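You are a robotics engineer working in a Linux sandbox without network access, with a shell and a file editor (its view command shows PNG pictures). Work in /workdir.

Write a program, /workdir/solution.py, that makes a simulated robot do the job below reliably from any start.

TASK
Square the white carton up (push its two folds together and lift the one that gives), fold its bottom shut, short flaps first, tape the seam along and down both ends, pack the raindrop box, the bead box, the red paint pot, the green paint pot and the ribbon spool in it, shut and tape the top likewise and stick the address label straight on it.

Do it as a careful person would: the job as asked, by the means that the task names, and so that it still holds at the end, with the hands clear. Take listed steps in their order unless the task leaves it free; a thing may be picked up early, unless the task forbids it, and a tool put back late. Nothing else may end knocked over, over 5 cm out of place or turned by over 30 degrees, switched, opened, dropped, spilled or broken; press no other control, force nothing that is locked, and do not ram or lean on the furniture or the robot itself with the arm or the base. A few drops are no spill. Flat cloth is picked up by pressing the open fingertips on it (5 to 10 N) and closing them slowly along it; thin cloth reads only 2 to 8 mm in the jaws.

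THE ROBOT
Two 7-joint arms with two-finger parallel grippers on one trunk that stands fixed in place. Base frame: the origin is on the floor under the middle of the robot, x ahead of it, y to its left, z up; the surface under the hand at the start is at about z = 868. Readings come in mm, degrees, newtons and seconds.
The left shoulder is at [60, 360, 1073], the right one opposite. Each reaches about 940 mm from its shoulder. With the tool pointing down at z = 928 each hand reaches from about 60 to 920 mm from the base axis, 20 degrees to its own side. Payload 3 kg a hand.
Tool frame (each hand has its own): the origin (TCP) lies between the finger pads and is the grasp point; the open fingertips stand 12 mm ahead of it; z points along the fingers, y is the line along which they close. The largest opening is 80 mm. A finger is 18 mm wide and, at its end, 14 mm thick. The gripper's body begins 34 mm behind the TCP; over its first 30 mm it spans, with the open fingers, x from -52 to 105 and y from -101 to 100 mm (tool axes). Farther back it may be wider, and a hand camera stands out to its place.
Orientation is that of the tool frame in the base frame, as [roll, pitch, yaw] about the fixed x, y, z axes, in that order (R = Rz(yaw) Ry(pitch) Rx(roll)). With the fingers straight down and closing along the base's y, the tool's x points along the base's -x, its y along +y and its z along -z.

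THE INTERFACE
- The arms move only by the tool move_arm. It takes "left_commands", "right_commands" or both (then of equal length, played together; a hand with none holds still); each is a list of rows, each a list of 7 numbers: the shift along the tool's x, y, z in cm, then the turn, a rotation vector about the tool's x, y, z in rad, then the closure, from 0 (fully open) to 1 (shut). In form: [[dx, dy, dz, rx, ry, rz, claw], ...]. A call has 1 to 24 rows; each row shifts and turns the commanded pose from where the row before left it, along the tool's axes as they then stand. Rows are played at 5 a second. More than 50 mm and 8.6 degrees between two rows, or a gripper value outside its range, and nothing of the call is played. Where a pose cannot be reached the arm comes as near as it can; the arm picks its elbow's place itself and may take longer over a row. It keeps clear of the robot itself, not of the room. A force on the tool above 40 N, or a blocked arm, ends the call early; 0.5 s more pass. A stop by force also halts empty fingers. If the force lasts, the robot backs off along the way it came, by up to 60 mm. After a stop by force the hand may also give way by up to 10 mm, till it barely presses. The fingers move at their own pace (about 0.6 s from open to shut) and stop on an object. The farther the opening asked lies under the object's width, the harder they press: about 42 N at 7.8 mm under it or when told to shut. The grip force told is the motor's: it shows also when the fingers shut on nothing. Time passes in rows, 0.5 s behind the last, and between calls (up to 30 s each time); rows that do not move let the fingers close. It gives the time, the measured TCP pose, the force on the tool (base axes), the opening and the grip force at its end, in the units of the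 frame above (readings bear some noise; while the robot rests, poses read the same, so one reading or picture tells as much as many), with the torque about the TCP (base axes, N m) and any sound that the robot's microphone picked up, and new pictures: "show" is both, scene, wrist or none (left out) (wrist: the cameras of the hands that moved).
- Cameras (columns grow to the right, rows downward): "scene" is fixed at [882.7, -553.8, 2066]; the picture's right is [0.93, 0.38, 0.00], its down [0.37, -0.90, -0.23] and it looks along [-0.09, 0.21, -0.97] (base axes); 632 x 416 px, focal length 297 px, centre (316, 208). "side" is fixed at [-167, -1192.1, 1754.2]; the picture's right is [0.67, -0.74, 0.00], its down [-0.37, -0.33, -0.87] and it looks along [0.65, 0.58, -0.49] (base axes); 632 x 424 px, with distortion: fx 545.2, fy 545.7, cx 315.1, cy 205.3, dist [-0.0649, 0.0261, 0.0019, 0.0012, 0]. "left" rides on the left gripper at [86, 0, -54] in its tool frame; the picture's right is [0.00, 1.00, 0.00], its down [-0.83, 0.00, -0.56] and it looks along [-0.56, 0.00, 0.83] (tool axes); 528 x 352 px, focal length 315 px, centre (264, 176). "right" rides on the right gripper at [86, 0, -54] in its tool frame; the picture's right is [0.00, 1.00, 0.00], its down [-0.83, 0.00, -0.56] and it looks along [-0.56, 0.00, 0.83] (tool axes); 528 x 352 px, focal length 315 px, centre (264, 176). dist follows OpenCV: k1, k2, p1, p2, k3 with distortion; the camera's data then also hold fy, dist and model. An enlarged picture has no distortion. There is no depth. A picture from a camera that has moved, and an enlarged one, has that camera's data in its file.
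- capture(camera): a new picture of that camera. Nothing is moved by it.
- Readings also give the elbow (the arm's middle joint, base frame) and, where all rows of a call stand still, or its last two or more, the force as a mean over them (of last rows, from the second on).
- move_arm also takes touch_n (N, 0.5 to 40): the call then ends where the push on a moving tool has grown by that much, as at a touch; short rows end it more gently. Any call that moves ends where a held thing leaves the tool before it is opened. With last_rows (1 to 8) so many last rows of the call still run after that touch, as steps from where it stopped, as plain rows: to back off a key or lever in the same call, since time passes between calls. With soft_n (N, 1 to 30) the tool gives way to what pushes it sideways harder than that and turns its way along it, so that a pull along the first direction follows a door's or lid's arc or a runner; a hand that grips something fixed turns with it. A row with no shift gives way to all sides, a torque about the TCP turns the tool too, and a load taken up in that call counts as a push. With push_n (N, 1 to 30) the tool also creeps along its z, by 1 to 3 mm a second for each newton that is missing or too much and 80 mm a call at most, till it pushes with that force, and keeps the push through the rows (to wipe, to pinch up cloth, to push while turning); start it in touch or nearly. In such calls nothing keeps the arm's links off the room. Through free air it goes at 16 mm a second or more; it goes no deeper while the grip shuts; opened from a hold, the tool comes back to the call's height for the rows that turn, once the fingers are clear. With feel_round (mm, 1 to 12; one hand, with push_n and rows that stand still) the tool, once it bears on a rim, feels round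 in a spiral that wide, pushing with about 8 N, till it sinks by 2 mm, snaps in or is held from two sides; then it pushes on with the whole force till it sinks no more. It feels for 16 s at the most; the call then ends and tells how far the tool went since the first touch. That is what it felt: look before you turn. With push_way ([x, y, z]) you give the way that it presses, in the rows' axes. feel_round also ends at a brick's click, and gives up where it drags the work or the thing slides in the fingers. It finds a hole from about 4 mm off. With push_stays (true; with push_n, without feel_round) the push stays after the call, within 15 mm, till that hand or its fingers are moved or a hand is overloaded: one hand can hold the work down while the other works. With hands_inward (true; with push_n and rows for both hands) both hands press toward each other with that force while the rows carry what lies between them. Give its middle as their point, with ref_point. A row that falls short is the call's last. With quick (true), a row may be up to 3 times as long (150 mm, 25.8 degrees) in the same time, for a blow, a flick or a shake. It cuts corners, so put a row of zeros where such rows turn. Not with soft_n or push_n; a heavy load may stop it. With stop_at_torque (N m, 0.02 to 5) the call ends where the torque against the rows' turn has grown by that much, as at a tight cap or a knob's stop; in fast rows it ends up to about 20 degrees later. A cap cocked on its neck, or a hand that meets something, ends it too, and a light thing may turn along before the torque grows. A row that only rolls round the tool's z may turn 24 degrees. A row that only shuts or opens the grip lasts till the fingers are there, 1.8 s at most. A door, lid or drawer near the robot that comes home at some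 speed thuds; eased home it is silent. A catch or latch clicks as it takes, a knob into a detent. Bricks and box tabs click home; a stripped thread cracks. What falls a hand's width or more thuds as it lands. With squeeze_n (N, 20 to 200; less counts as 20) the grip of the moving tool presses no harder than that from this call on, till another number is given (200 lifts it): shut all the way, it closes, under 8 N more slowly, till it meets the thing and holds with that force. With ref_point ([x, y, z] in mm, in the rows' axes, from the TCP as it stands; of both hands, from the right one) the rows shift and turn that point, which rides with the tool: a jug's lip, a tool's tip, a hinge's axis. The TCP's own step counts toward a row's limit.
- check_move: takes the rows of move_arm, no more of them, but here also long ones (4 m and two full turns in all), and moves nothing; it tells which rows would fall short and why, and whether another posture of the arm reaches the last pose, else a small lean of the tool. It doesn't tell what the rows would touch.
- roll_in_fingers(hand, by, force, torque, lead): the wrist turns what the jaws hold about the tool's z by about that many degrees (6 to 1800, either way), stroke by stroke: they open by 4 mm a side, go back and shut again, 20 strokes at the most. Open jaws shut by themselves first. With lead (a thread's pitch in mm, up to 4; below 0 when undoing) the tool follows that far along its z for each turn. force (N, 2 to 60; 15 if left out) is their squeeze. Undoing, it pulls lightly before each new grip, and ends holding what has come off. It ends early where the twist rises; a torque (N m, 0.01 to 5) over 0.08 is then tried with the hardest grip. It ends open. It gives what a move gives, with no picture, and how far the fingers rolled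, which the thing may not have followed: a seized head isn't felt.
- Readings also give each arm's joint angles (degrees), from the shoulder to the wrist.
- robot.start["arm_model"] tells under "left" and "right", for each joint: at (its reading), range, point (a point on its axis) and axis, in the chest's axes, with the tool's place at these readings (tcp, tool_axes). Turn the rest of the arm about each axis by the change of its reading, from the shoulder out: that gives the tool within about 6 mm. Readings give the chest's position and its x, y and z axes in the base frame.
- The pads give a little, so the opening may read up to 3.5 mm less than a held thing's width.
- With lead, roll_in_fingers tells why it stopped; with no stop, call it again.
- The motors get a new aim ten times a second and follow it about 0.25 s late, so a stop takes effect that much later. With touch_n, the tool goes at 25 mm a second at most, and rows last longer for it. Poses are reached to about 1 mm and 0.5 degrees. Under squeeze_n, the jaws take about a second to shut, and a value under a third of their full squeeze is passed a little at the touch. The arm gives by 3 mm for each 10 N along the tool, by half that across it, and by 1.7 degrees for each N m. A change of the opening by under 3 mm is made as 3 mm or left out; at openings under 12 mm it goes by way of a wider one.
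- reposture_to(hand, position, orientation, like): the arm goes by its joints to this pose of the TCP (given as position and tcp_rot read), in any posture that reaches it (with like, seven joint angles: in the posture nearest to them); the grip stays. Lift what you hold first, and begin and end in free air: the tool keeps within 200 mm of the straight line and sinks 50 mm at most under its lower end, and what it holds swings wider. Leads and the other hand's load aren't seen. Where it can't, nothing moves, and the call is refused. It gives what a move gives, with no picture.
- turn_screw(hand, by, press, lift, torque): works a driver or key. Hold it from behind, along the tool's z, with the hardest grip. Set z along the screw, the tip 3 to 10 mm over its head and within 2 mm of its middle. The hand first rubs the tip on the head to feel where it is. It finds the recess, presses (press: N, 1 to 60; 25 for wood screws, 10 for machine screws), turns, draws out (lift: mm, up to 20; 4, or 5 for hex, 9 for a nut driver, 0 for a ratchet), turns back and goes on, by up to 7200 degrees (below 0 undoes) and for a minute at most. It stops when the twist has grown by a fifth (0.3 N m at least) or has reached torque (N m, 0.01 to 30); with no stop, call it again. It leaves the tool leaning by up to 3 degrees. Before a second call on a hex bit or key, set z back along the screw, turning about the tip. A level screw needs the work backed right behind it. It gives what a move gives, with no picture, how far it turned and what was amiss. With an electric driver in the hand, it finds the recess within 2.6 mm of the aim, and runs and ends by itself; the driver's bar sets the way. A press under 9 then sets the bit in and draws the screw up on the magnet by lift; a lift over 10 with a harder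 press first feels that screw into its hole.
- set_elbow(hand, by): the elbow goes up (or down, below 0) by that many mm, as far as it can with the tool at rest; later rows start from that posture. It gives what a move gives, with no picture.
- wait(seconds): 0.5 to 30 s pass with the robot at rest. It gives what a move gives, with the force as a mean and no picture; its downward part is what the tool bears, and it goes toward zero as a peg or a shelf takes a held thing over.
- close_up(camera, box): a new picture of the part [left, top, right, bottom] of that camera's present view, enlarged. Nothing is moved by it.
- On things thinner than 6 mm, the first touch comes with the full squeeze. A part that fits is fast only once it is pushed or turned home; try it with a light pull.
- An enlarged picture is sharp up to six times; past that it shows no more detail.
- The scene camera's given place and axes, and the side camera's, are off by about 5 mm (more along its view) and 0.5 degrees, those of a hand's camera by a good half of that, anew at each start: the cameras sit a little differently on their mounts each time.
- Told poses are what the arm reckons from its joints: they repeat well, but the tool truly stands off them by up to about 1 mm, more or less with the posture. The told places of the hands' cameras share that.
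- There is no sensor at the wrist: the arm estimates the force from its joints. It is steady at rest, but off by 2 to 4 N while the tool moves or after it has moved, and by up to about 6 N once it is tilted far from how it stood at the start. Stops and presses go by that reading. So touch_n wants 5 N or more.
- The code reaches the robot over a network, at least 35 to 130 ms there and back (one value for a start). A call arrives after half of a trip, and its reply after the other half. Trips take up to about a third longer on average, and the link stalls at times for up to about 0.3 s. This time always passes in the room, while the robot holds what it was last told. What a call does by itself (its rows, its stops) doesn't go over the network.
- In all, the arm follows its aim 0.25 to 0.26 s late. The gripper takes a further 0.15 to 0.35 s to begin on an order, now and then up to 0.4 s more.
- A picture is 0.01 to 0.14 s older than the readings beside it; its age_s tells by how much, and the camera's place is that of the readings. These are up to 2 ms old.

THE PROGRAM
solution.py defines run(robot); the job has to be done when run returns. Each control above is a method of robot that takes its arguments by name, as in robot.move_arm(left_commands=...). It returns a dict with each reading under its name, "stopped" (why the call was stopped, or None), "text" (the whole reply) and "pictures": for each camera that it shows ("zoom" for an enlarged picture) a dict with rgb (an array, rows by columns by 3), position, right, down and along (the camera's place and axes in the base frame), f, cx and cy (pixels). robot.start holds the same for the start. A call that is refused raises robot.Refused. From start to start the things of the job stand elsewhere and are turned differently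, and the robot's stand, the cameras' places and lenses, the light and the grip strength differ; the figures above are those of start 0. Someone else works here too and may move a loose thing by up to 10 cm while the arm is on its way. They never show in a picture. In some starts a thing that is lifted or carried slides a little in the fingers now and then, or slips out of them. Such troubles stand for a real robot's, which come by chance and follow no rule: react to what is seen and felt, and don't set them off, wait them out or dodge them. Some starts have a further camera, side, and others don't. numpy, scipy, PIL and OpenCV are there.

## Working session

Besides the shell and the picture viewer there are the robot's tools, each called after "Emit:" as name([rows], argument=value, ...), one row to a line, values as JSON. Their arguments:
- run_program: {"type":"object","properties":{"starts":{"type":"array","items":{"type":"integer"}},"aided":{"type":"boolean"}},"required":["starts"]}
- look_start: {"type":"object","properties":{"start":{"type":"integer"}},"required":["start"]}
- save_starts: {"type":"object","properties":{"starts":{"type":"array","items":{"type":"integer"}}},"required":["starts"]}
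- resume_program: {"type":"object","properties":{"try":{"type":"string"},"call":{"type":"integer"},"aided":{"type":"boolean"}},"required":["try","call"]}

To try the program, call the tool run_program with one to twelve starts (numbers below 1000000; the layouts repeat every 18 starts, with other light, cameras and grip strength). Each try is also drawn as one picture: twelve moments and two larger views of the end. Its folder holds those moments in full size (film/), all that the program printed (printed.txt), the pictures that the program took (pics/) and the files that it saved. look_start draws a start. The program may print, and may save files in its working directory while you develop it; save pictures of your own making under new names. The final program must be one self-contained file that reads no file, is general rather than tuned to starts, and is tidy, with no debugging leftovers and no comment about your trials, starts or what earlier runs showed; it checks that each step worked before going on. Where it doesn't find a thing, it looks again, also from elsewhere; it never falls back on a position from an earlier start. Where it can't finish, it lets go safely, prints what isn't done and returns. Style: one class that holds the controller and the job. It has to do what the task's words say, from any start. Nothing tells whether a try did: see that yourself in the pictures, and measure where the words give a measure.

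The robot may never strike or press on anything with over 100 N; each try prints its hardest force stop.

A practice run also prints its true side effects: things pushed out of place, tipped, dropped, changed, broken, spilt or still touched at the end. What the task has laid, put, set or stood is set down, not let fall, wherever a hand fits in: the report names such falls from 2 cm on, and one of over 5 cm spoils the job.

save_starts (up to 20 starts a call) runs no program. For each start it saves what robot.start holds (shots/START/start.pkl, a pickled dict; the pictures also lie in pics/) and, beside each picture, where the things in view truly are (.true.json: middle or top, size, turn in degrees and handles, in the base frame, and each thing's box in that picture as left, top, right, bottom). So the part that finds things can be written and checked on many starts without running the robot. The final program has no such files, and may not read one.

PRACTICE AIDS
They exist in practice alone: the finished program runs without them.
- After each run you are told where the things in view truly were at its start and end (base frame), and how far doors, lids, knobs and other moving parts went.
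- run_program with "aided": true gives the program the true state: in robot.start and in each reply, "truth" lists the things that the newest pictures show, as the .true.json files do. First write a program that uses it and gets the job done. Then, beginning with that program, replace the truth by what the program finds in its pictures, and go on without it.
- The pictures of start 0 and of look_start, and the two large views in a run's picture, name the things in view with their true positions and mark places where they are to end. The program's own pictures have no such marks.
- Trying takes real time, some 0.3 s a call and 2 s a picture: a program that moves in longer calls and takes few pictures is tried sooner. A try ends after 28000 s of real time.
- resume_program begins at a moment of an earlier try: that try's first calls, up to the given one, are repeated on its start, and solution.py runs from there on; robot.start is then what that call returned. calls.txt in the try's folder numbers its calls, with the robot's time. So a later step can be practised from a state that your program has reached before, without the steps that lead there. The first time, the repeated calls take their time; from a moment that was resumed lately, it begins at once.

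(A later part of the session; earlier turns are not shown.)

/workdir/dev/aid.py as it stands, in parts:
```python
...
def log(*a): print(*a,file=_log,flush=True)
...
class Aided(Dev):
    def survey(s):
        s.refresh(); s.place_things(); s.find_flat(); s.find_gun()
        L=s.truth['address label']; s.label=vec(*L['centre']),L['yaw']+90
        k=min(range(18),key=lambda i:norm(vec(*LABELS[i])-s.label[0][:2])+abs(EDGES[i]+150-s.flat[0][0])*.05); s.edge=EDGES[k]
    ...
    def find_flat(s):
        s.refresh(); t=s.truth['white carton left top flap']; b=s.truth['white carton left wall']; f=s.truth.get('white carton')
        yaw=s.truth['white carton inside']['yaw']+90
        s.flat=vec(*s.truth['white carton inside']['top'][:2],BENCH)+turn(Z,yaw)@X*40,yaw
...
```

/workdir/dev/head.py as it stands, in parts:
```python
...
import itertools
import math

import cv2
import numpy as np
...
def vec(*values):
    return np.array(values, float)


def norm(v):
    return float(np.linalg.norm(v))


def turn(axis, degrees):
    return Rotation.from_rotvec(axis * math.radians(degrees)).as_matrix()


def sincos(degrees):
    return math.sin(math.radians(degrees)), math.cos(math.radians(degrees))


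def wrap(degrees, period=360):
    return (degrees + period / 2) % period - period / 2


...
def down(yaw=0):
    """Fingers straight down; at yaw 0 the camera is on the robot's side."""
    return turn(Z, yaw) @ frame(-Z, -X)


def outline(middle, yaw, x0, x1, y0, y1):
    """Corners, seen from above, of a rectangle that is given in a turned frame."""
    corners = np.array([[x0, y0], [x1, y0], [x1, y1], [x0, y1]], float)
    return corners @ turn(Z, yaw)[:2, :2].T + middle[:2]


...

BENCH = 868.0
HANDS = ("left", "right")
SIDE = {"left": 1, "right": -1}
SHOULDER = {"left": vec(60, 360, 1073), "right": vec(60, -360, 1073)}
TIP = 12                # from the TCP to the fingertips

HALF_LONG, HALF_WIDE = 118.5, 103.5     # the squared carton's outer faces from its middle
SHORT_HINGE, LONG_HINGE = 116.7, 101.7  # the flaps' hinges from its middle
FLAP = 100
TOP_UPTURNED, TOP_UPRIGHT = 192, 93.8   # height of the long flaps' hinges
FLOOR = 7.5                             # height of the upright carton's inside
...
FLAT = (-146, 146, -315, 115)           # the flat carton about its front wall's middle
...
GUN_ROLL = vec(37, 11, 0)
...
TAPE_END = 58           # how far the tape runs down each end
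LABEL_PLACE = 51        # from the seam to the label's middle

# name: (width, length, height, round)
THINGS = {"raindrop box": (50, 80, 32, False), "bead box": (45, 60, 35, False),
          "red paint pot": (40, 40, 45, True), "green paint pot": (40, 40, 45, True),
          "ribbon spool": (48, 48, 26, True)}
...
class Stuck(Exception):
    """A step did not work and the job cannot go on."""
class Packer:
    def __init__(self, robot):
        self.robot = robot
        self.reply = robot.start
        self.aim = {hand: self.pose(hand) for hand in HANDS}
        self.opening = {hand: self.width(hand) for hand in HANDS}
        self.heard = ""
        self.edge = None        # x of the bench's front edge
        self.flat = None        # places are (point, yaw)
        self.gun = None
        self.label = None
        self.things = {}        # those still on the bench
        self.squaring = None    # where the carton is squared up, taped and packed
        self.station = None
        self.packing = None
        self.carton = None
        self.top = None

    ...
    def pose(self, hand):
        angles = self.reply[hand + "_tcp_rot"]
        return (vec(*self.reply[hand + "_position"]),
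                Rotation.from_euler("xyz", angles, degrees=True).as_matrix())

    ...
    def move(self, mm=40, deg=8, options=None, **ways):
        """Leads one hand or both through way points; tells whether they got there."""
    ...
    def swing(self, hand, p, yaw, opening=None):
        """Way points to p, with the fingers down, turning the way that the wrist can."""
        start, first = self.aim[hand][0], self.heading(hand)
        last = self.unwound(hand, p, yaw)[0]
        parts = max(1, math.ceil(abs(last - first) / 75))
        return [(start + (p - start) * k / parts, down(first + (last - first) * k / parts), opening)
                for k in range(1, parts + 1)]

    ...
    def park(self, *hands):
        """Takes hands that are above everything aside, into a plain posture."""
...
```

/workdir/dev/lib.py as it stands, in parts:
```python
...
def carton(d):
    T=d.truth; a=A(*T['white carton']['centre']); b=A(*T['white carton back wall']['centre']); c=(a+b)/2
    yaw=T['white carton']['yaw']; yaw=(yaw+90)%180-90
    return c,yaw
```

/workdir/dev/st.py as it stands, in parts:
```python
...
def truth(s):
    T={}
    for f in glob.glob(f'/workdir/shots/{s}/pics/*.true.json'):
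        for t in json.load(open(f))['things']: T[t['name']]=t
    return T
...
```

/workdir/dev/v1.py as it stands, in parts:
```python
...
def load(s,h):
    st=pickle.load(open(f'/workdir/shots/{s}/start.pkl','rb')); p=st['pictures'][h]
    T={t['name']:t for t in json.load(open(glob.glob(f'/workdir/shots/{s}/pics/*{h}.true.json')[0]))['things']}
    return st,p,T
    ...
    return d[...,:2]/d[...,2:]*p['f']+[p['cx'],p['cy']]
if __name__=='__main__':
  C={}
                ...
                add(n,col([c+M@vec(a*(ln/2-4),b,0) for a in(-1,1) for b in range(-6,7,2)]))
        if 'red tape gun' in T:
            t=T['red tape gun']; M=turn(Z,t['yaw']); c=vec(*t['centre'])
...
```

View /workdir/pics/s.png

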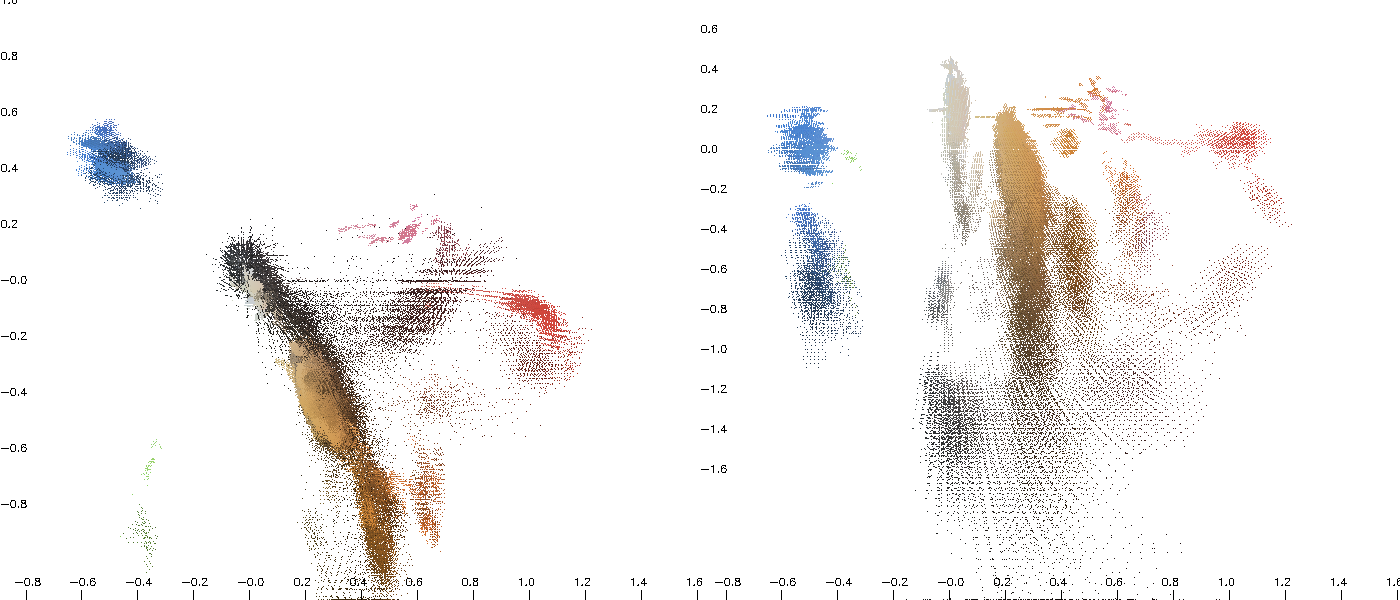

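```bash
cd /workdir/dev; python3 - <<'E'
s=open('head.py').read()
s=s.replace('import math\n','import math\nfrom types import SimpleNamespace\n',1)
s=s.replace('''BENCH = 868.0
''','''def block(middle, yaw, box, z0, z1):
    """Corners of a block that stands on `outline(middle, yaw, *box)`."""
    return np.array([(*corner, z) for corner in outline(middle, yaw, *box) for z in (z0, z1)])


def drum(middle, radius, z0, z1):
    return np.array([(*(middle[:2] + radius * vec(*sincos(angle))), z)
                     for angle in range(0, 360, 18) for z in (z0, z1)])


def project(view, points):
    seen = (points - view.eye) @ view.axes.T
    return seen[..., :2] / np.maximum(seen[..., 2:], 20) * view.focus + view.centre


def sample(view, image, points):
    """The image's values at a grid of points; zero outside it."""
    where = project(view, points).astype(np.float32)
    return cv2.remap(image, where[..., 0], where[..., 1], cv2.INTER_LINEAR)


def shade(view, colour):
    """From 0 to 1, how much each pixel has that colour."""
    red, blue, light = view.red, view.blue, view.light
    margins = {
        "white": lambda: (blue - red + 0.42, 0.25 - blue + red, 0.25 - abs(red), (light + 1.2) / 3),
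        "paper": lambda: (blue - red + 0.42, 0.25 - blue + red, 0.25 - abs(red), (light + 0.3) / 3),
        "dark": lambda: (blue - red + 0.42, 0.25 - abs(red), (-0.55 - light) / 3),
        "wood": lambda: (red - 0.1, 0.45 - red, -0.15 - blue, (light + 0.9) / 3),
        "tape": lambda: (red - 0.2, -0.2 - blue),
        "blue": lambda: (blue - red - 0.45,),
        "green": lambda: (-0.1 - red, -0.15 - blue),
        "pink": lambda: (red - 0.2, blue - 0.04 * red, (light + 0.9) / 3),
        "red": lambda: (red - 0.62 + 0.25 * light, blue + 0.5 * red, 0.04 * red - blue, (light + 1.2) / 3),
        "orange": lambda: (2 * (red - np.clip(0.39 - 0.35 * light, 0.3, 0.5)), -0.65 * red - blue,
                           blue + 1.8 * red, (light + 1) / 3)}[colour]()
    return np.clip(0.5 + 8 * np.minimum.reduce(margins), 0, 1) * view.free


def fit(views, scores, shape, guesses, steps):
    """Moves a shape (convex solids) till its silhouettes cover the most score.

    Gives its parameters and the mean score under it.
    """
    def cover(params):
        total, area, solids = 0, 1, shape(params)
        for view, score in zip(views, scores):
            mask = np.zeros(score.shape, np.uint8)
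            for solid in solids:
                cv2.fillConvexPoly(mask, cv2.convexHull((project(view, solid) * 16).astype(np.int32)), 1, shift=4)
            count = cv2.countNonZero(mask)
            total, area = total + cv2.mean(score, mask)[0] * count, area + count
        return total, total / area

    best = vec(*max(guesses, key=lambda guess: cover(vec(*guess))[0]))
    for scale in (1, 0.5, 0.15):
        simplex = best + np.vstack([np.zeros(len(best)), np.diag(steps) * scale])
        best = optimize.minimize(lambda params: -cover(params)[0], best, method="Nelder-Mead", options={
            "initial_simplex": simplex, "xatol": 0.1, "fatol": 1, "maxfev": 60 * len(best), "adaptive": True}).x
    return best, cover(best)[1]


BENCH = 868.0
''',1)
s=s.replace('''TIP = 12                # from the TCP to the fingertips
''','''TIP = 12                # from the TCP to the fingertips
CAMERA = vec(86, 0, -54)                # a hand's camera in its tool frame
CAMERA_PITCH = 34                       # how far it looks across the fingers
PAD_CORNER = vec(9, 39.5, 10.5)         # what it sees of an open finger's black pad
FINGER_ROW = 254                        # below this row the fingers are in its picture
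''',1)
s=s.replace('''# name: (width''','''LABEL_HEIGHT = 75       # on its feeder

COLOURS = {"raindrop box": "blue", "bead box": "orange", "red paint pot": "red",
           "green paint pot": "green", "ribbon spool": "pink"}
# name: (width''',1).replace("label's middle\n\nLABEL","label's middle\nLABEL")
s=s.replace('''        self.heard = ""
''','''        self.heard = ""
        self.mount = {hand: np.zeros(3) for hand in HANDS}      # the cameras' offsets
        self.wood = {hand: vec(190, 146, 94) for hand in HANDS}  # the bench's colour in them
''',1)
open('head.py','w').write(s)
E
cat > see.py <<'E'

    # ------------------------------------------------------------------ seeing

    def view(self, hand):
        """A picture from that hand's camera; its colours are logarithms, balanced on the bench's wood."""
        shot = self.robot.capture(camera=hand)["pictures"][hand]
        rgb = cv2.GaussianBlur(shot["rgb"].astype(np.float32), (0, 0), 0.8) + 4
        hsv = cv2.cvtColor(rgb / 255, cv2.COLOR_RGB2HSV)
        wood = (abs(hsv[..., 0] - 37) < 12) & (abs(hsv[..., 1] - 0.48) < 0.17)
        if wood.mean() > 0.12:
            self.wood[hand] = np.median(rgb[wood & (hsv[..., 2] >= np.median(hsv[wood, 2]))], axis=0)
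        logs = np.log(rgb / self.wood[hand] * vec(1.26, 1, 0.66)).astype(np.float32)
        free = np.ones(wood.shape, np.float32)
        free[FINGER_ROW:] = 0
        return SimpleNamespace(
            hand=hand, eye=vec(*shot["position"]) + self.pose(hand)[1] @ self.mount[hand],
            axes=np.array([shot["right"], shot["down"], shot["along"]]), focus=shot["f"],
            centre=vec(shot["cx"], shot["cy"]) - 0.5, free=free,
            red=logs[..., 0] - logs[..., 1], blue=logs[..., 2] - logs[..., 1],
            light=np.log(rgb.max(axis=2) / self.wood[hand][0]).astype(np.float32))

    def mount_offset(self, hand, views):
        """Where the camera really sits, from where its pictures show the open fingers' black pads."""
        view = views[-1]
        dark = np.max([each.light for each in views], axis=0) < -1.1
        dark[:FINGER_ROW - 10] = False
        labels, count = ndimage.label(ndimage.binary_opening(dark, np.ones((5, 5))))
        pads = sorted((np.argwhere(labels == k + 1) for k in range(count)), key=len)[-2:]
        if len(pads) < 2:
            return np.zeros(3)
        first, second = sorted(pads, key=lambda pad: pad[0, 1])
        a, b = first[:, 1].max() + 0.5, second[:, 1].min() - 0.5
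        pixel = vec((a + b) / 2, (first[0, 0] + second[0, 0]) / 2 - 0.5)
        seen = vec(*(pixel - view.centre), view.focus) * 2 * PAD_CORNER[1] / max(b - a, 1)
        offset = PAD_CORNER * vec(1, 0, 1) - self.pose(hand)[1].T @ view.axes.T @ seen - CAMERA
        return offset if norm(offset) < 10 else np.zeros(3)

    def peak(self, views, colour, height, size, region):
        """The place in the region (x0, x1, y0, y1) where a patch of that size has most of a colour."""
        xs, ys = np.arange(region[0], region[1], 3.0), np.arange(region[2], region[3], 3.0)
        grid = np.stack(np.meshgrid(xs, ys, [BENCH + height], indexing="ij"), axis=-1)[:, :, 0]
        seen = sum(sample(view, view.free, grid) for view in views)
        plan = sum(sample(view, shade(view, colour), grid) for view in views) / np.maximum(seen, 1)
        plan = cv2.GaussianBlur(plan, (0, 0), size / 9, borderType=cv2.BORDER_CONSTANT)
        return grid[np.unravel_index(plan.argmax(), plan.shape)][:2]

    def see_edge(self, views):
        """x of the bench's front edge; its face reaches 30 mm down."""
        xs = np.arange(300.0, 700, 2)
        grid = np.stack(np.meshgrid(xs, np.arange(-600.0, 300, 6), [BENCH - 30], indexing="ij"), axis=-1)[:, :, 0]
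        seen = sum(sample(view, view.free, grid) for view in views).sum(axis=1)
        top = sum(sample(view, np.maximum(shade(view, "wood"), shade(view, "paper")), grid) for view in views)
        return float(xs[np.cumsum((top.sum(axis=1) - 0.6 * seen)[::-1])[::-1].argmax()])

    def see_flat(self, views):
        near = self.peak(views, "white", 10, 300, (self.edge, self.edge + 340, -800, 200))
        (x, y, yaw), quality = fit(
            views, [2 * shade(view, "white") - view.free for view in views],
            lambda p: [block(p, p[2], FLAT, BENCH + 3, BENCH + 10)],
            [(near[0], near[1] + 100 + dy, yaw) for dy in (-60, 0, 60) for yaw in (-15, 0, 15)], (25, 25, 6))
        return (vec(x, y, BENCH), yaw) if quality > 0.6 else None

    def see_gun(self, views):
        """By its red hub and handle."""
        def shape(p):
            middle = p[:2] - (turn(Z, p[2]) @ GUN_ROLL)[:2]
            return [drum(p, 36, BENCH + 53, BENCH + 54), block(middle, p[2], (-152, -23, -25, -5), BENCH + 16, BENCH + 43)]

        near = self.peak(views, "red", 53, 70, (self.edge, self.edge + 400, -950, -300))
        (x, y, yaw), quality = fit(views, [2 * shade(view, "red") - view.free for view in views], shape,
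                                   [(*near, yaw) for yaw in range(-90, 91, 4)], (8, 8, 3))
        return (vec(x, y, BENCH + 29) - turn(Z, yaw) @ GUN_ROLL, yaw) if quality > 0.4 else None

    def see_label(self, views):
        """The white sheet on the dark feeder."""
        near = self.peak(views, "dark", 45, 150, (self.edge + 150, self.edge + 500, -300, 350))
        z = BENCH + LABEL_HEIGHT
        guesses = [(near[0] + dx, near[1] + dy, yaw) for dx in range(-60, 61, 20) for dy in (-30, 0, 30)
                   for yaw in (-30, 0, 30)]
        rough, _ = fit(views, [2 * shade(view, "dark") + shade(view, "white") - view.free for view in views],
                       lambda p: [block(p, p[2], (-36, 82, -60, 60), BENCH, z)], guesses, (15, 15, 10))
        (x, y, yaw), quality = fit(
            views, [2 * shade(view, "paper") - view.free for view in views],
            lambda p: [block(p, p[2], (-60, 60, -46, 46), z, z)],
            [rough + vec(0, 0, by) for by in range(-30, 31, 10)], (10, 10, 6))
        return (vec(x, y, z), yaw) if quality > 0.3 and norm(rough[:2] - (x, y)) < 45 else None

    def see_thing(self, name, views, region):
        """By its colour; its white sticker counts neither way, and a pot has the colour on its lid alone."""
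        width, length, height, is_round = THINGS[name]
        top = BENCH + height

        def shape(p):
            if is_round:
                return [drum(p, width / 2, top - 13 if "pot" in name else BENCH, top)]
            return [block(p, p[2], (-length / 2, length / 2, -width / 2, width / 2), BENCH, top)]

        near = self.peak(views, COLOURS[name], height - 8, length, region)
        scores = [np.minimum(2 * shade(view, COLOURS[name]) + 1.2 * shade(view, "white"), 2) - view.free for view in views]
        guesses = [(near[0] + dx, near[1] + dy, yaw) for dx in (-10, 0, 10) for dy in (-10, 0, 10)
                   for yaw in ([0] if is_round else range(-90, 90, 20))]
        p, quality = fit(views, scores, shape, [guess[:3 - is_round] for guess in guesses], (5, 5, 10)[:3 - is_round])
        return (vec(p[0], p[1], BENCH), 0 if is_round else p[2]) if quality > 0.3 else None
E
cat > v3.py <<'E'
import pickle,json,glob,time,sys
exec(open('head.py').read()+open('job.py').read()+open('see.py').read())
np.set_printoptions(precision=1,suppress=True,linewidth=200)
EDGES=[510,425,432,435,385,372,375,488,385,470,437,452,520,490,385,485,430,430]
class Fake:
    def __init__(s,st): s.start=st
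    def capture(s,camera): return s.start
def get(s):
    st=pickle.load(open(f'/workdir/shots/{s}/start.pkl','rb')); T={}
    for f in glob.glob(f'/workdir/shots/{s}/pics/*.true.json'):
        for t in json.load(open(f))['things']: T[t['name']]=t
    return Packer(Fake(st)),T
def vis(v,P,m=25):
    u=project(v,P); return m<u[0]<528-m and m<u[1]<254-m
if __name__=='__main__':
  E={};O=[]
  for s in range(18):
    p,T=get(s); p.edge=EDGES[s]
    for h in HANDS:
        v=p.view(h); o=p.mount_offset(h,[v]); O.append(o); p.mount[h]=o*float(sys.argv[1]); v=p.view(h)
        if not o.any(): continue
        def rep(n,r,c,yaw,per=360):
            E.setdefault(n,[]).append([s,*(r[0]-c)[:2],wrap(r[1]-yaw,per)] if r else [s,99,99,99])
        for n in THINGS:
            c=vec(*T[n]['centre'])
            if vis(v,c): rep(n,p.see_thing(n,[v],(p.edge,p.edge+450,-250,380)),c,T[n]['yaw']+90,.001 if THINGS[n][3] else 180)
        t=T['address label']; c=vec(*t['centre'])
        if vis(v,c,40): rep('label',p.see_label([v]),c,t['yaw']+90)
        t=T.get('red tape gun')
        if t and vis(v,vec(*t['centre'])): rep('gun',p.see_gun([v]),vec(*t['centre']),t['yaw'])
        t=T['white carton inside']; yaw=t['yaw']+90; c=vec(*t['top'][:2],BENCH)+turn(Z,yaw)@X*40
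        if vis(v,c-100*Y,60): rep('flat',p.see_flat([v]),c,yaw)
        if vis(v,vec(p.edge,v.eye[1],BENCH),5): E.setdefault('edge',[]).append([s,p.see_edge([v])-p.edge,0,0])
  O=np.array(O); O=O[O.any(1)]; print(len(O),'mount mean',np.median(O,0),'sd',O.std(0))
  for n,e in E.items():
    e=np.array(e); ok=np.abs(e[:,1:]).max(1)<15; print(f'{n:16}',len(e),'mean',e[ok,1:].mean(0),'sd',e[ok,1:].std(0),'bad',e[~ok].tolist())
E
time python3 v3.py 0; python3 v3.py 1
```

```text
24 mount mean [ 6.1 -0.4 -3.6] sd [1.5 1.7 2. ]
raindrop box     15 mean [-0.9  0.4  0.1] sd [2.9 3.1 0.4] bad []
bead box         9 mean [ 0.6 -0.6  0.4] sd [2.2 2.5 1.8] bad [[2.0, 99.0, 99.0, 99.0], [8.0, 99.0, 99.0, 99.0], [13.0, 99.0, 99.0, 99.0]]
red paint pot    11 mean [-2.  -0.1 -0. ] sd [3.6 3.3 0. ] bad [[0.0, 99.0, 99.0, 99.0], [11.0, 99.0, 99.0, 99.0], [12.0, 99.0, 99.0, 99.0], [16.0, 99.0, 99.0, 99.0]]
ribbon spool     13 mean [ 2.3  0.3 -0. ] sd [3.8 2.9 0. ] bad [[11.0, 99.0, 99.0, 99.0], [12.0, 99.0, 99.0, 99.0]]
edge             4 mean [0. 0. 0.] sd [5.9 0.  0. ] bad [[7.0, -16.0, 0.0, 0.0]]
flat             10 mean [-2.3 -1.1  0.7] sd [2.1 3.4 0.4] bad []
label            4 mean [-1.   0.1  0.2] sd [1.6 1.2 0.3] bad [[2.0, -3.457123839645419, 0.9523384817052367, -112.3103156721253]]
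green paint pot  9 mean [-2.1  1.8 -0. ] sd [2.1 2.8 0. ] bad []
24 mount mean [ 6.1 -0.4 -3.6] sd [1.5 1.7 2. ]
raindrop box     15 mean [-5.   0.7  0.2] sd [2.7 3.2 0.9] bad []
bead box         9 mean [-3.  -0.3  0.1] sd [2.3 1.7 1.5] bad [[2.0, 99.0, 99.0, 99.0], [8.0, 99.0, 99.0, 99.0]]
red paint pot    11 mean [-5.4  1.2 -0. ] sd [2.  4.1 0. ] bad []
ribbon spool     13 mean [-2.2 -0.2 -0. ] sd [3.5 3.6 0. ] bad [[12.0, 99.0, 99.0, 99.0]]
edge             6 mean [1.5 0.  0. ] sd [9.3 0.  0. ] bad [[2.0, -132.0, 0.0, 0.0], [7.0, -24.0, 0.0, 0.0]]
flat             11 mean [-5.9 -1.3  0.6] sd [1.9 2.1 0.4] bad []
label            4 mean [-4.4 -2.9 -0.1] sd [1.5 1.5 0.1] bad [[2.0, -10.109801499226137, -0.9366814415356757, -113.93171014349643]]
green paint pot  9 mean [-5.5  0.2 -0. ] sd [1.8 1.7 0. ] bad []
real	0m6.043s
user	0m5.024s
sys	0m0.407s
```

```bash
cd /workdir/dev; cat > v4.py <<'E'
exec(open('v3.py').read().split("if __name__")[0])
for s in range(18):
    p,T=get(s); p.edge=EDGES[s]
    for h in HANDS:
        v=p.view(h); o=p.mount_offset(h,[v]); r=[]
        if not o.any(): continue
        for n in THINGS:
            c=vec(*T[n]['centre'])
            if vis(v,c):
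                f=p.see_thing(n,[v],(c[0]-40,c[0]+40,c[1]-40,c[1]+40))
                if f: r.append(np.round(project(v,vec(*f[0][:2],c[2]))-project(v,c),1).tolist()); D=(c-v.eye)@v.axes[2]
        oc=v.axes@p.pose(h)[1]@(o-vec(6.1,0,-3.6))
        if len(r)>1: print(s,h,'cam off',oc,'pred',-oc[:2]*315/D,int(D),'mean',np.mean(r,0),'sd',np.std(r,0))
E
python3 v4.py
```

```text
0 left cam off [2.4 2.1 0.2] pred [-1.9 -1.7] 400 mean [-3.9 -1.8] sd [0.9 0.6]
0 right cam off [-0.3 -1.6  0.6] pred [0.2 1.3] 398 mean [1.2 2.5] sd [1.1 0.8]
2 left cam off [-2.2 -2.9  3.4] pred [2.1 2.7] 332 mean [ 1.7 -2.4] sd [0.6 1.3]
2 right cam off [-2.1  1.2 -2.4] pred [ 1.9 -1.1] 341 mean [-2.5 -5.5] sd [3.9 2.4]
4 left cam off [-2.6 -0.1 -1.1] pred [2.1 0.1] 384 mean [1.6 0.7] sd [1.  1.5]
7 left cam off [-0.6 -3.9  1. ] pred [0.5 3.2] 378 mean [0.1 2.8] sd [0.4 1.3]
8 left cam off [-1.6  1.  -0.3] pred [ 1.6 -1. ] 310 mean [ 1.3 -0.8] sd [0.  1.5]
11 left cam off [ 0.8 -0.5 -0.3] pred [-0.7  0.4] 368 mean [-1.7  0.9] sd [0.3 0.9]
12 left cam off [-0.4  4.8 -2.5] pred [ 0.3 -3.2] 472 mean [ 2.3 -1.4] sd [1.1 0.9]
13 left cam off [-1.5  1.2 -3. ] pred [ 1.6 -1.2] 307 mean [ 2.6 -2.3] sd [1. 1.]
15 left cam off [-2.3  0.4  1.8] pred [ 1.9 -0.3] 384 mean [3.  0.6] sd [0.2 2.6]
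16 left cam off [ 1.1 -2.4 -0.7] pred [-0.7  1.6] 474 mean [0.5 1.7] sd [0.6 1.4]
16 right cam off [-1.1  1.7 -2.9] pred [ 0.7 -1.1] 489 mean [ 0.9 -0.5] sd [1.3 1.4]
17 left cam off [0.5 0.4 0.1] pred [-0.4 -0.3] 397 mean [-0.7 -1.2] sd [0.2 0.6]
```

```bash
cd /workdir/dev; python3 - <<'E'
s=open('head.py').read()
a=s.index('def fit('); b=s.index('BENCH = 868.0')
s=s[:a]+'''def cover(views, scores, solids):
    """Sum and mean of the scores under the silhouettes of convex solids."""
    total, area = 0, 1
    for view, score in zip(views, scores):
        mask = np.zeros(score.shape, np.uint8)
        for solid in solids:
            cv2.fillConvexPoly(mask, cv2.convexHull((project(view, solid) * 16).astype(np.int32)), 1, shift=4)
        mask[FINGER_ROW:] = 0
        count = cv2.countNonZero(mask)
        total, area = total + cv2.mean(score, mask)[0] * count, area + count
    return total, total / area


def share(views, colour, solids):
    """How much of the solids' silhouettes has that colour."""
    return cover(views, [shade(view, colour) for view in views], solids)[1]


def fit(views, colours, shape, guesses, steps):
    """Parameters that lay the silhouettes of `shape` over the colours, given with their weights."""
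    scores = [np.minimum(sum(weight * shade(view, colour) for colour, weight in colours.items()), 2) - 1
              for view in views]

    def misfit(params):
        return -cover(views, scores, shape(params))[0]

    best = min((vec(*guess) for guess in guesses), key=misfit)
    for scale in (1, 0.5, 0.15):
        simplex = best + np.vstack([np.zeros(len(best)), np.diag(steps) * scale])
        best = optimize.minimize(misfit, best, method="Nelder-Mead", options={
            "initial_simplex": simplex, "xatol": 0.1, "fatol": 1, "maxfev": 60 * len(best), "adaptive": True}).x
    return best


'''+s[b:]
s=s.replace('PAD_CORNER = vec(9, 39.5, 10.5) ','PAD_CORNER = vec(3, 39.5, 14)   ')
open('head.py','w').write(s)
s=open('see.py').read()
s=s[:s.index('    def see_flat')]+'''    def flat_shape(self, p):
        return [block(p, p[2], FLAT, BENCH + 3, BENCH + 10)]

    def gun_shape(self, p):
        """Its red hub and handle."""
        return [drum(p[:2] + (turn(Z, p[2]) @ GUN_ROLL)[:2], 36, BENCH + 53, BENCH + 54),
                block(p, p[2], (-152, -23, -25, -5), BENCH + 16, BENCH + 43)]

    def label_shape(self, p):
        return [block(p, p[2], (-60, 60, -46, 46), BENCH + LABEL_HEIGHT, BENCH + LABEL_HEIGHT)]

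    def carton_shape(self, p):
        """After x, y and yaw come the angles of the flaps that stand up: long ones first."""
        M, top = turn(Z, p[2]), BENCH + self.top
        solids = [block(p, p[2], (-HALF_LONG, HALF_LONG, -HALF_WIDE, HALF_WIDE), BENCH, top)]
        for out, angle in zip((Y, -Y, X, -X), p[3:]):
            s, c = sincos(angle)
            reach, half = (LONG_HINGE, 114) if out[1] else (SHORT_HINGE, 98)
            corners = [out * (reach - s * up + c * thick) + Z * (c * up + s * thick - 4 * abs(out[0]))
                       + np.cross(Z, out) * along
                       for up in (0, FLAP) for thick in (-1.8, 1.8) for along in (-half, half)]
            solids.append(np.array(corners) @ M.T + (p[0], p[1], top))
        return solids

    def see_flat(self, views):
        x, y = self.peak(views, "white", 10, 300, (self.edge, self.edge + 340, -800, 200))
        p = fit(views, {"white": 2}, self.flat_shape,
                [(x, y + dy, yaw) for dy in (40, 100, 160) for yaw in (-15, 0, 15)], (25, 25, 6))
        return (vec(p[0], p[1], BENCH), p[2]) if share(views, "white", self.flat_shape(p)) > 0.85 else None

    def see_gun(self, views):
        def by_hub(p):
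            return vec(*(p[:2] - (turn(Z, p[2]) @ GUN_ROLL)[:2]), p[2])

        x, y = self.peak(views, "red", 53, 70, (self.edge, self.edge + 400, -950, -300))
        p = by_hub(fit(views, {"red": 2}, lambda p: self.gun_shape(by_hub(p)),
                       [(x, y, yaw) for yaw in range(-90, 91, 4)], (8, 8, 3)))
        return (vec(p[0], p[1], BENCH + 29), p[2]) if share(views, "red", self.gun_shape(p)) > 0.7 else None

    def see_label(self, views):
        """The white sheet on the dark feeder."""
        x, y = self.peak(views, "dark", 45, 150, (self.edge + 150, self.edge + 500, -300, 350))
        z = BENCH + LABEL_HEIGHT
        rough = fit(views, {"dark": 2, "white": 1}, lambda p: [block(p, p[2], (-36, 82, -60, 60), BENCH, z)],
                    [(x + dx, y + dy, yaw) for dx in range(-60, 61, 20) for dy in (-30, 0, 30) for yaw in (-30, 0, 30)],
                    (15, 15, 10))
        p = fit(views, {"paper": 2}, self.label_shape,
                [(rough[0], rough[1], wrap(rough[2] + by, 90)) for by in range(-30, 31, 10)], (10, 10, 6))
        found = share(views, "paper", self.label_shape(p)) > 0.65 and norm(rough[:2] - p[:2]) < 45
        return (vec(p[0], p[1], z), p[2]) if found else None

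    def see_thing(self, name, views, region, base=0):
        """By its colour; its white sticker hardly counts, and a pot has the colour on its lid alone."""
        width, length, height, is_round = THINGS[name]
        bottom, top, count = BENCH + base, BENCH + base + height, 2 if is_round else 3

        def shape(p):
            if is_round:
                return [drum(p, width / 2, top - 13 if "pot" in name else bottom, top)]
            return [block(p, p[2], (-length / 2, length / 2, -width / 2, width / 2), bottom, top)]

        x, y = self.peak(views, COLOURS[name], base + height - 8, length, region)
        guesses = [(x + dx, y + dy, yaw)[:count] for dx in (-10, 0, 10) for dy in (-10, 0, 10)
                   for yaw in ([0] if is_round else range(-90, 90, 20))]
        p = fit(views, {COLOURS[name]: 2, "white": 1.1}, shape, guesses, (5, 5, 10)[:count])
        found = share(views, COLOURS[name], shape(p)) > 0.25
        return (vec(p[0], p[1], BENCH), 0 if is_round else p[2]) if found else None

    def see_carton(self, views, flaps):
        """Near where it was; `flaps` are the rough angles of those that stand up."""
        (x, y, _), yaw = self.carton
        guesses = [(x + dx, y + dy, yaw + by, *flaps) for dx in (-80, -40, 0, 40, 80) for dy in (-80, -40, 0, 40, 80)
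                   for by in (-15, 0, 15)]
        p = fit(views, {"white": 2}, lambda p: self.carton_shape([*p, *flaps]),
                [guess[:3] for guess in guesses], (15, 15, 6))
        p = fit(views, {"white": 2}, self.carton_shape, [(*p, *flaps)], (4, 4, 2) + (6,) * len(flaps))
        return (vec(p[0], p[1], BENCH), p[2]) if share(views, "white", self.carton_shape(p)) > 0.7 else None

    # ----------------------------------------------------------------- looking

    def look(self, target, pitch, distance, **azimuths):
        """Views of a point by the named hands, looking along their azimuths, `pitch` off the vertical."""
        ways = {}
        for hand, azimuth in azimuths.items():
            M, (s, c) = turn(Z, azimuth), sincos(pitch)
            R = M @ turn(Y, CAMERA_PITCH - pitch - 8) @ down()
            p = (target[hand] if isinstance(target, dict) else target) - distance * M @ vec(s, 0, -c) - R @ CAMERA
            ways[hand] = self.swing(hand, p, azimuth, 80)[:-1] + [(p, R, 80)] * 3
        self.move(**ways)
        return [self.view(hand) for hand in azimuths]

    def search(self, what, see, target, pitch, distance, **azimuths):
        """Looks at where a thing was, then from farther off and from other sides, and closely again."""
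        for farther, aside in ((0, 0), (120, 0), (120, 20), (120, -20)):
            found = see(self.look(target, pitch, distance + farther,
                                  **{hand: azimuth + aside for hand, azimuth in azimuths.items()}))
            if found:
                return found
        raise Stuck(f"could not find the {what}")

    def survey(self):
        """Finds the bench's edge and everything on it, and where the cameras sit on the hands."""
        self.park(*HANDS)
        views = []
        for aside in (0, 170, -170):
            for x, pitch, distance in ((500, 24, 480), (700, 44, 590)):
                targets = {"left": vec(x, 60 + aside, BENCH), "right": vec(x, -480 + aside, BENCH)}
                views += self.look(targets, pitch, distance, left=0, right=0)
            if not aside:
                for hand in HANDS:
                    own = [view for view in views if view.hand == hand]
                    self.mount[hand] = self.mount_offset(hand, own)
                    for view in own:
                        view.eye += view.tool @ self.mount[hand]
            self.edge = self.see_edge(views)
            self.flat, self.gun, self.label = self.see_flat(views), self.see_gun(views), self.see_label(views)
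            region = (self.edge, self.edge + 450, -330, 400)
            self.things = {name: self.see_thing(name, views, region) for name in THINGS}
            places = {"carton": self.flat, "tape gun": self.gun, "label": self.label, **self.things}
            missing = [name for name, place in places.items() if place is None]
            if not missing:
                return
        raise Stuck("could not find the " + ", the ".join(missing))

    def find_flat(self):
        middle = self.flat[0] + turn(Z, self.flat[1]) @ vec(0, -100, 0)
        self.flat = self.search("flat carton", self.see_flat, middle, 30, 480, left=-55, right=40)

    def find_carton(self, flaps=()):
        for _ in range(3):
            before = self.carton[0]
            self.carton = self.search("carton", lambda views: self.see_carton(views, flaps),
                                      before + 60 * Z, 42, 500, left=-50, right=50)
            if norm(self.carton[0] - before) < 40:
                return

    def find_gun(self):
        for _ in range(3):
            before, yaw = self.gun
            self.gun = self.search("tape gun", self.see_gun, before - turn(Z, yaw) @ X * 30, 22, 310, right=yaw)
            if norm(self.gun[0] - before) < 25:
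                return

    def find_label(self):
        arm = self.label[0] - SHOULDER["left"]
        self.label = self.search("label", self.see_label, self.label[0], 42, 340,
                                 left=math.degrees(math.atan2(arm[1], arm[0])))

    def around(self, name, reach):
        x, y, _ = self.things[name][0]
        return x - reach, x + reach, y - reach, y + reach

    def find_thing(self, name, hand):
        middle = self.things[name][0]
        arm = middle - SHOULDER[hand]
        self.things[name] = self.search(
            name, lambda views: self.see_thing(name, views, self.around(name, 220)), middle, 30, 420,
            **{hand: math.degrees(math.atan2(arm[1], arm[0]))})
'''
s=s.replace('''            hand=hand, eye=vec(*shot["position"]) + self.pose(hand)[1] @ self.mount[hand],
''','''            hand=hand, tool=tool, eye=vec(*shot["position"]) + tool @ self.mount[hand],
''').replace('''        free = np.ones(wood.shape, np.float32)
''','''        tool, free = self.pose(hand)[1], np.ones(wood.shape, np.float32)
''').replace("self.pose(hand)[1].T @ view.axes.T","view.tool.T @ view.axes.T")
open('see.py','w').write(s)
E
sed -i 's/p.mount\[h\]=o\*float(sys.argv\[1\])/p.mount[h]=o/' v3.py; python3 v3.py
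```

```text
35 mount mean [ 0.6 -0.6 -1.2] sd [2.2 1.5 2.5]
raindrop box     21 mean [-0.4  0.  -0.2] sd [2.5 1.8 0.7] bad []
bead box         14 mean [1.  0.1 0.3] sd [2.6 1.5 1.9] bad [[14.0, 82.06831788875365, 277.2360264966685, 73.43851182709443]]
red paint pot    15 mean [-1.5 -0.5 -0. ] sd [2.7 3.6 0. ] bad []
ribbon spool     16 mean [ 3.1 -0.4  0. ] sd [3.2 2.4 0. ] bad []
edge             5 mean [2.5 0.  0. ] sd [5.4 0.  0. ] bad [[7.0, -18.0, 0.0, 0.0]]
flat             15 mean [-2.8 -1.2  0.8] sd [1.5 1.9 0.6] bad []
green paint pot  13 mean [-1.7  0.5 -0. ] sd [1.7 1.3 0. ] bad []
label            6 mean [-1.  -0.1  0. ] sd [2.2 1.5 0.5] bad []
```

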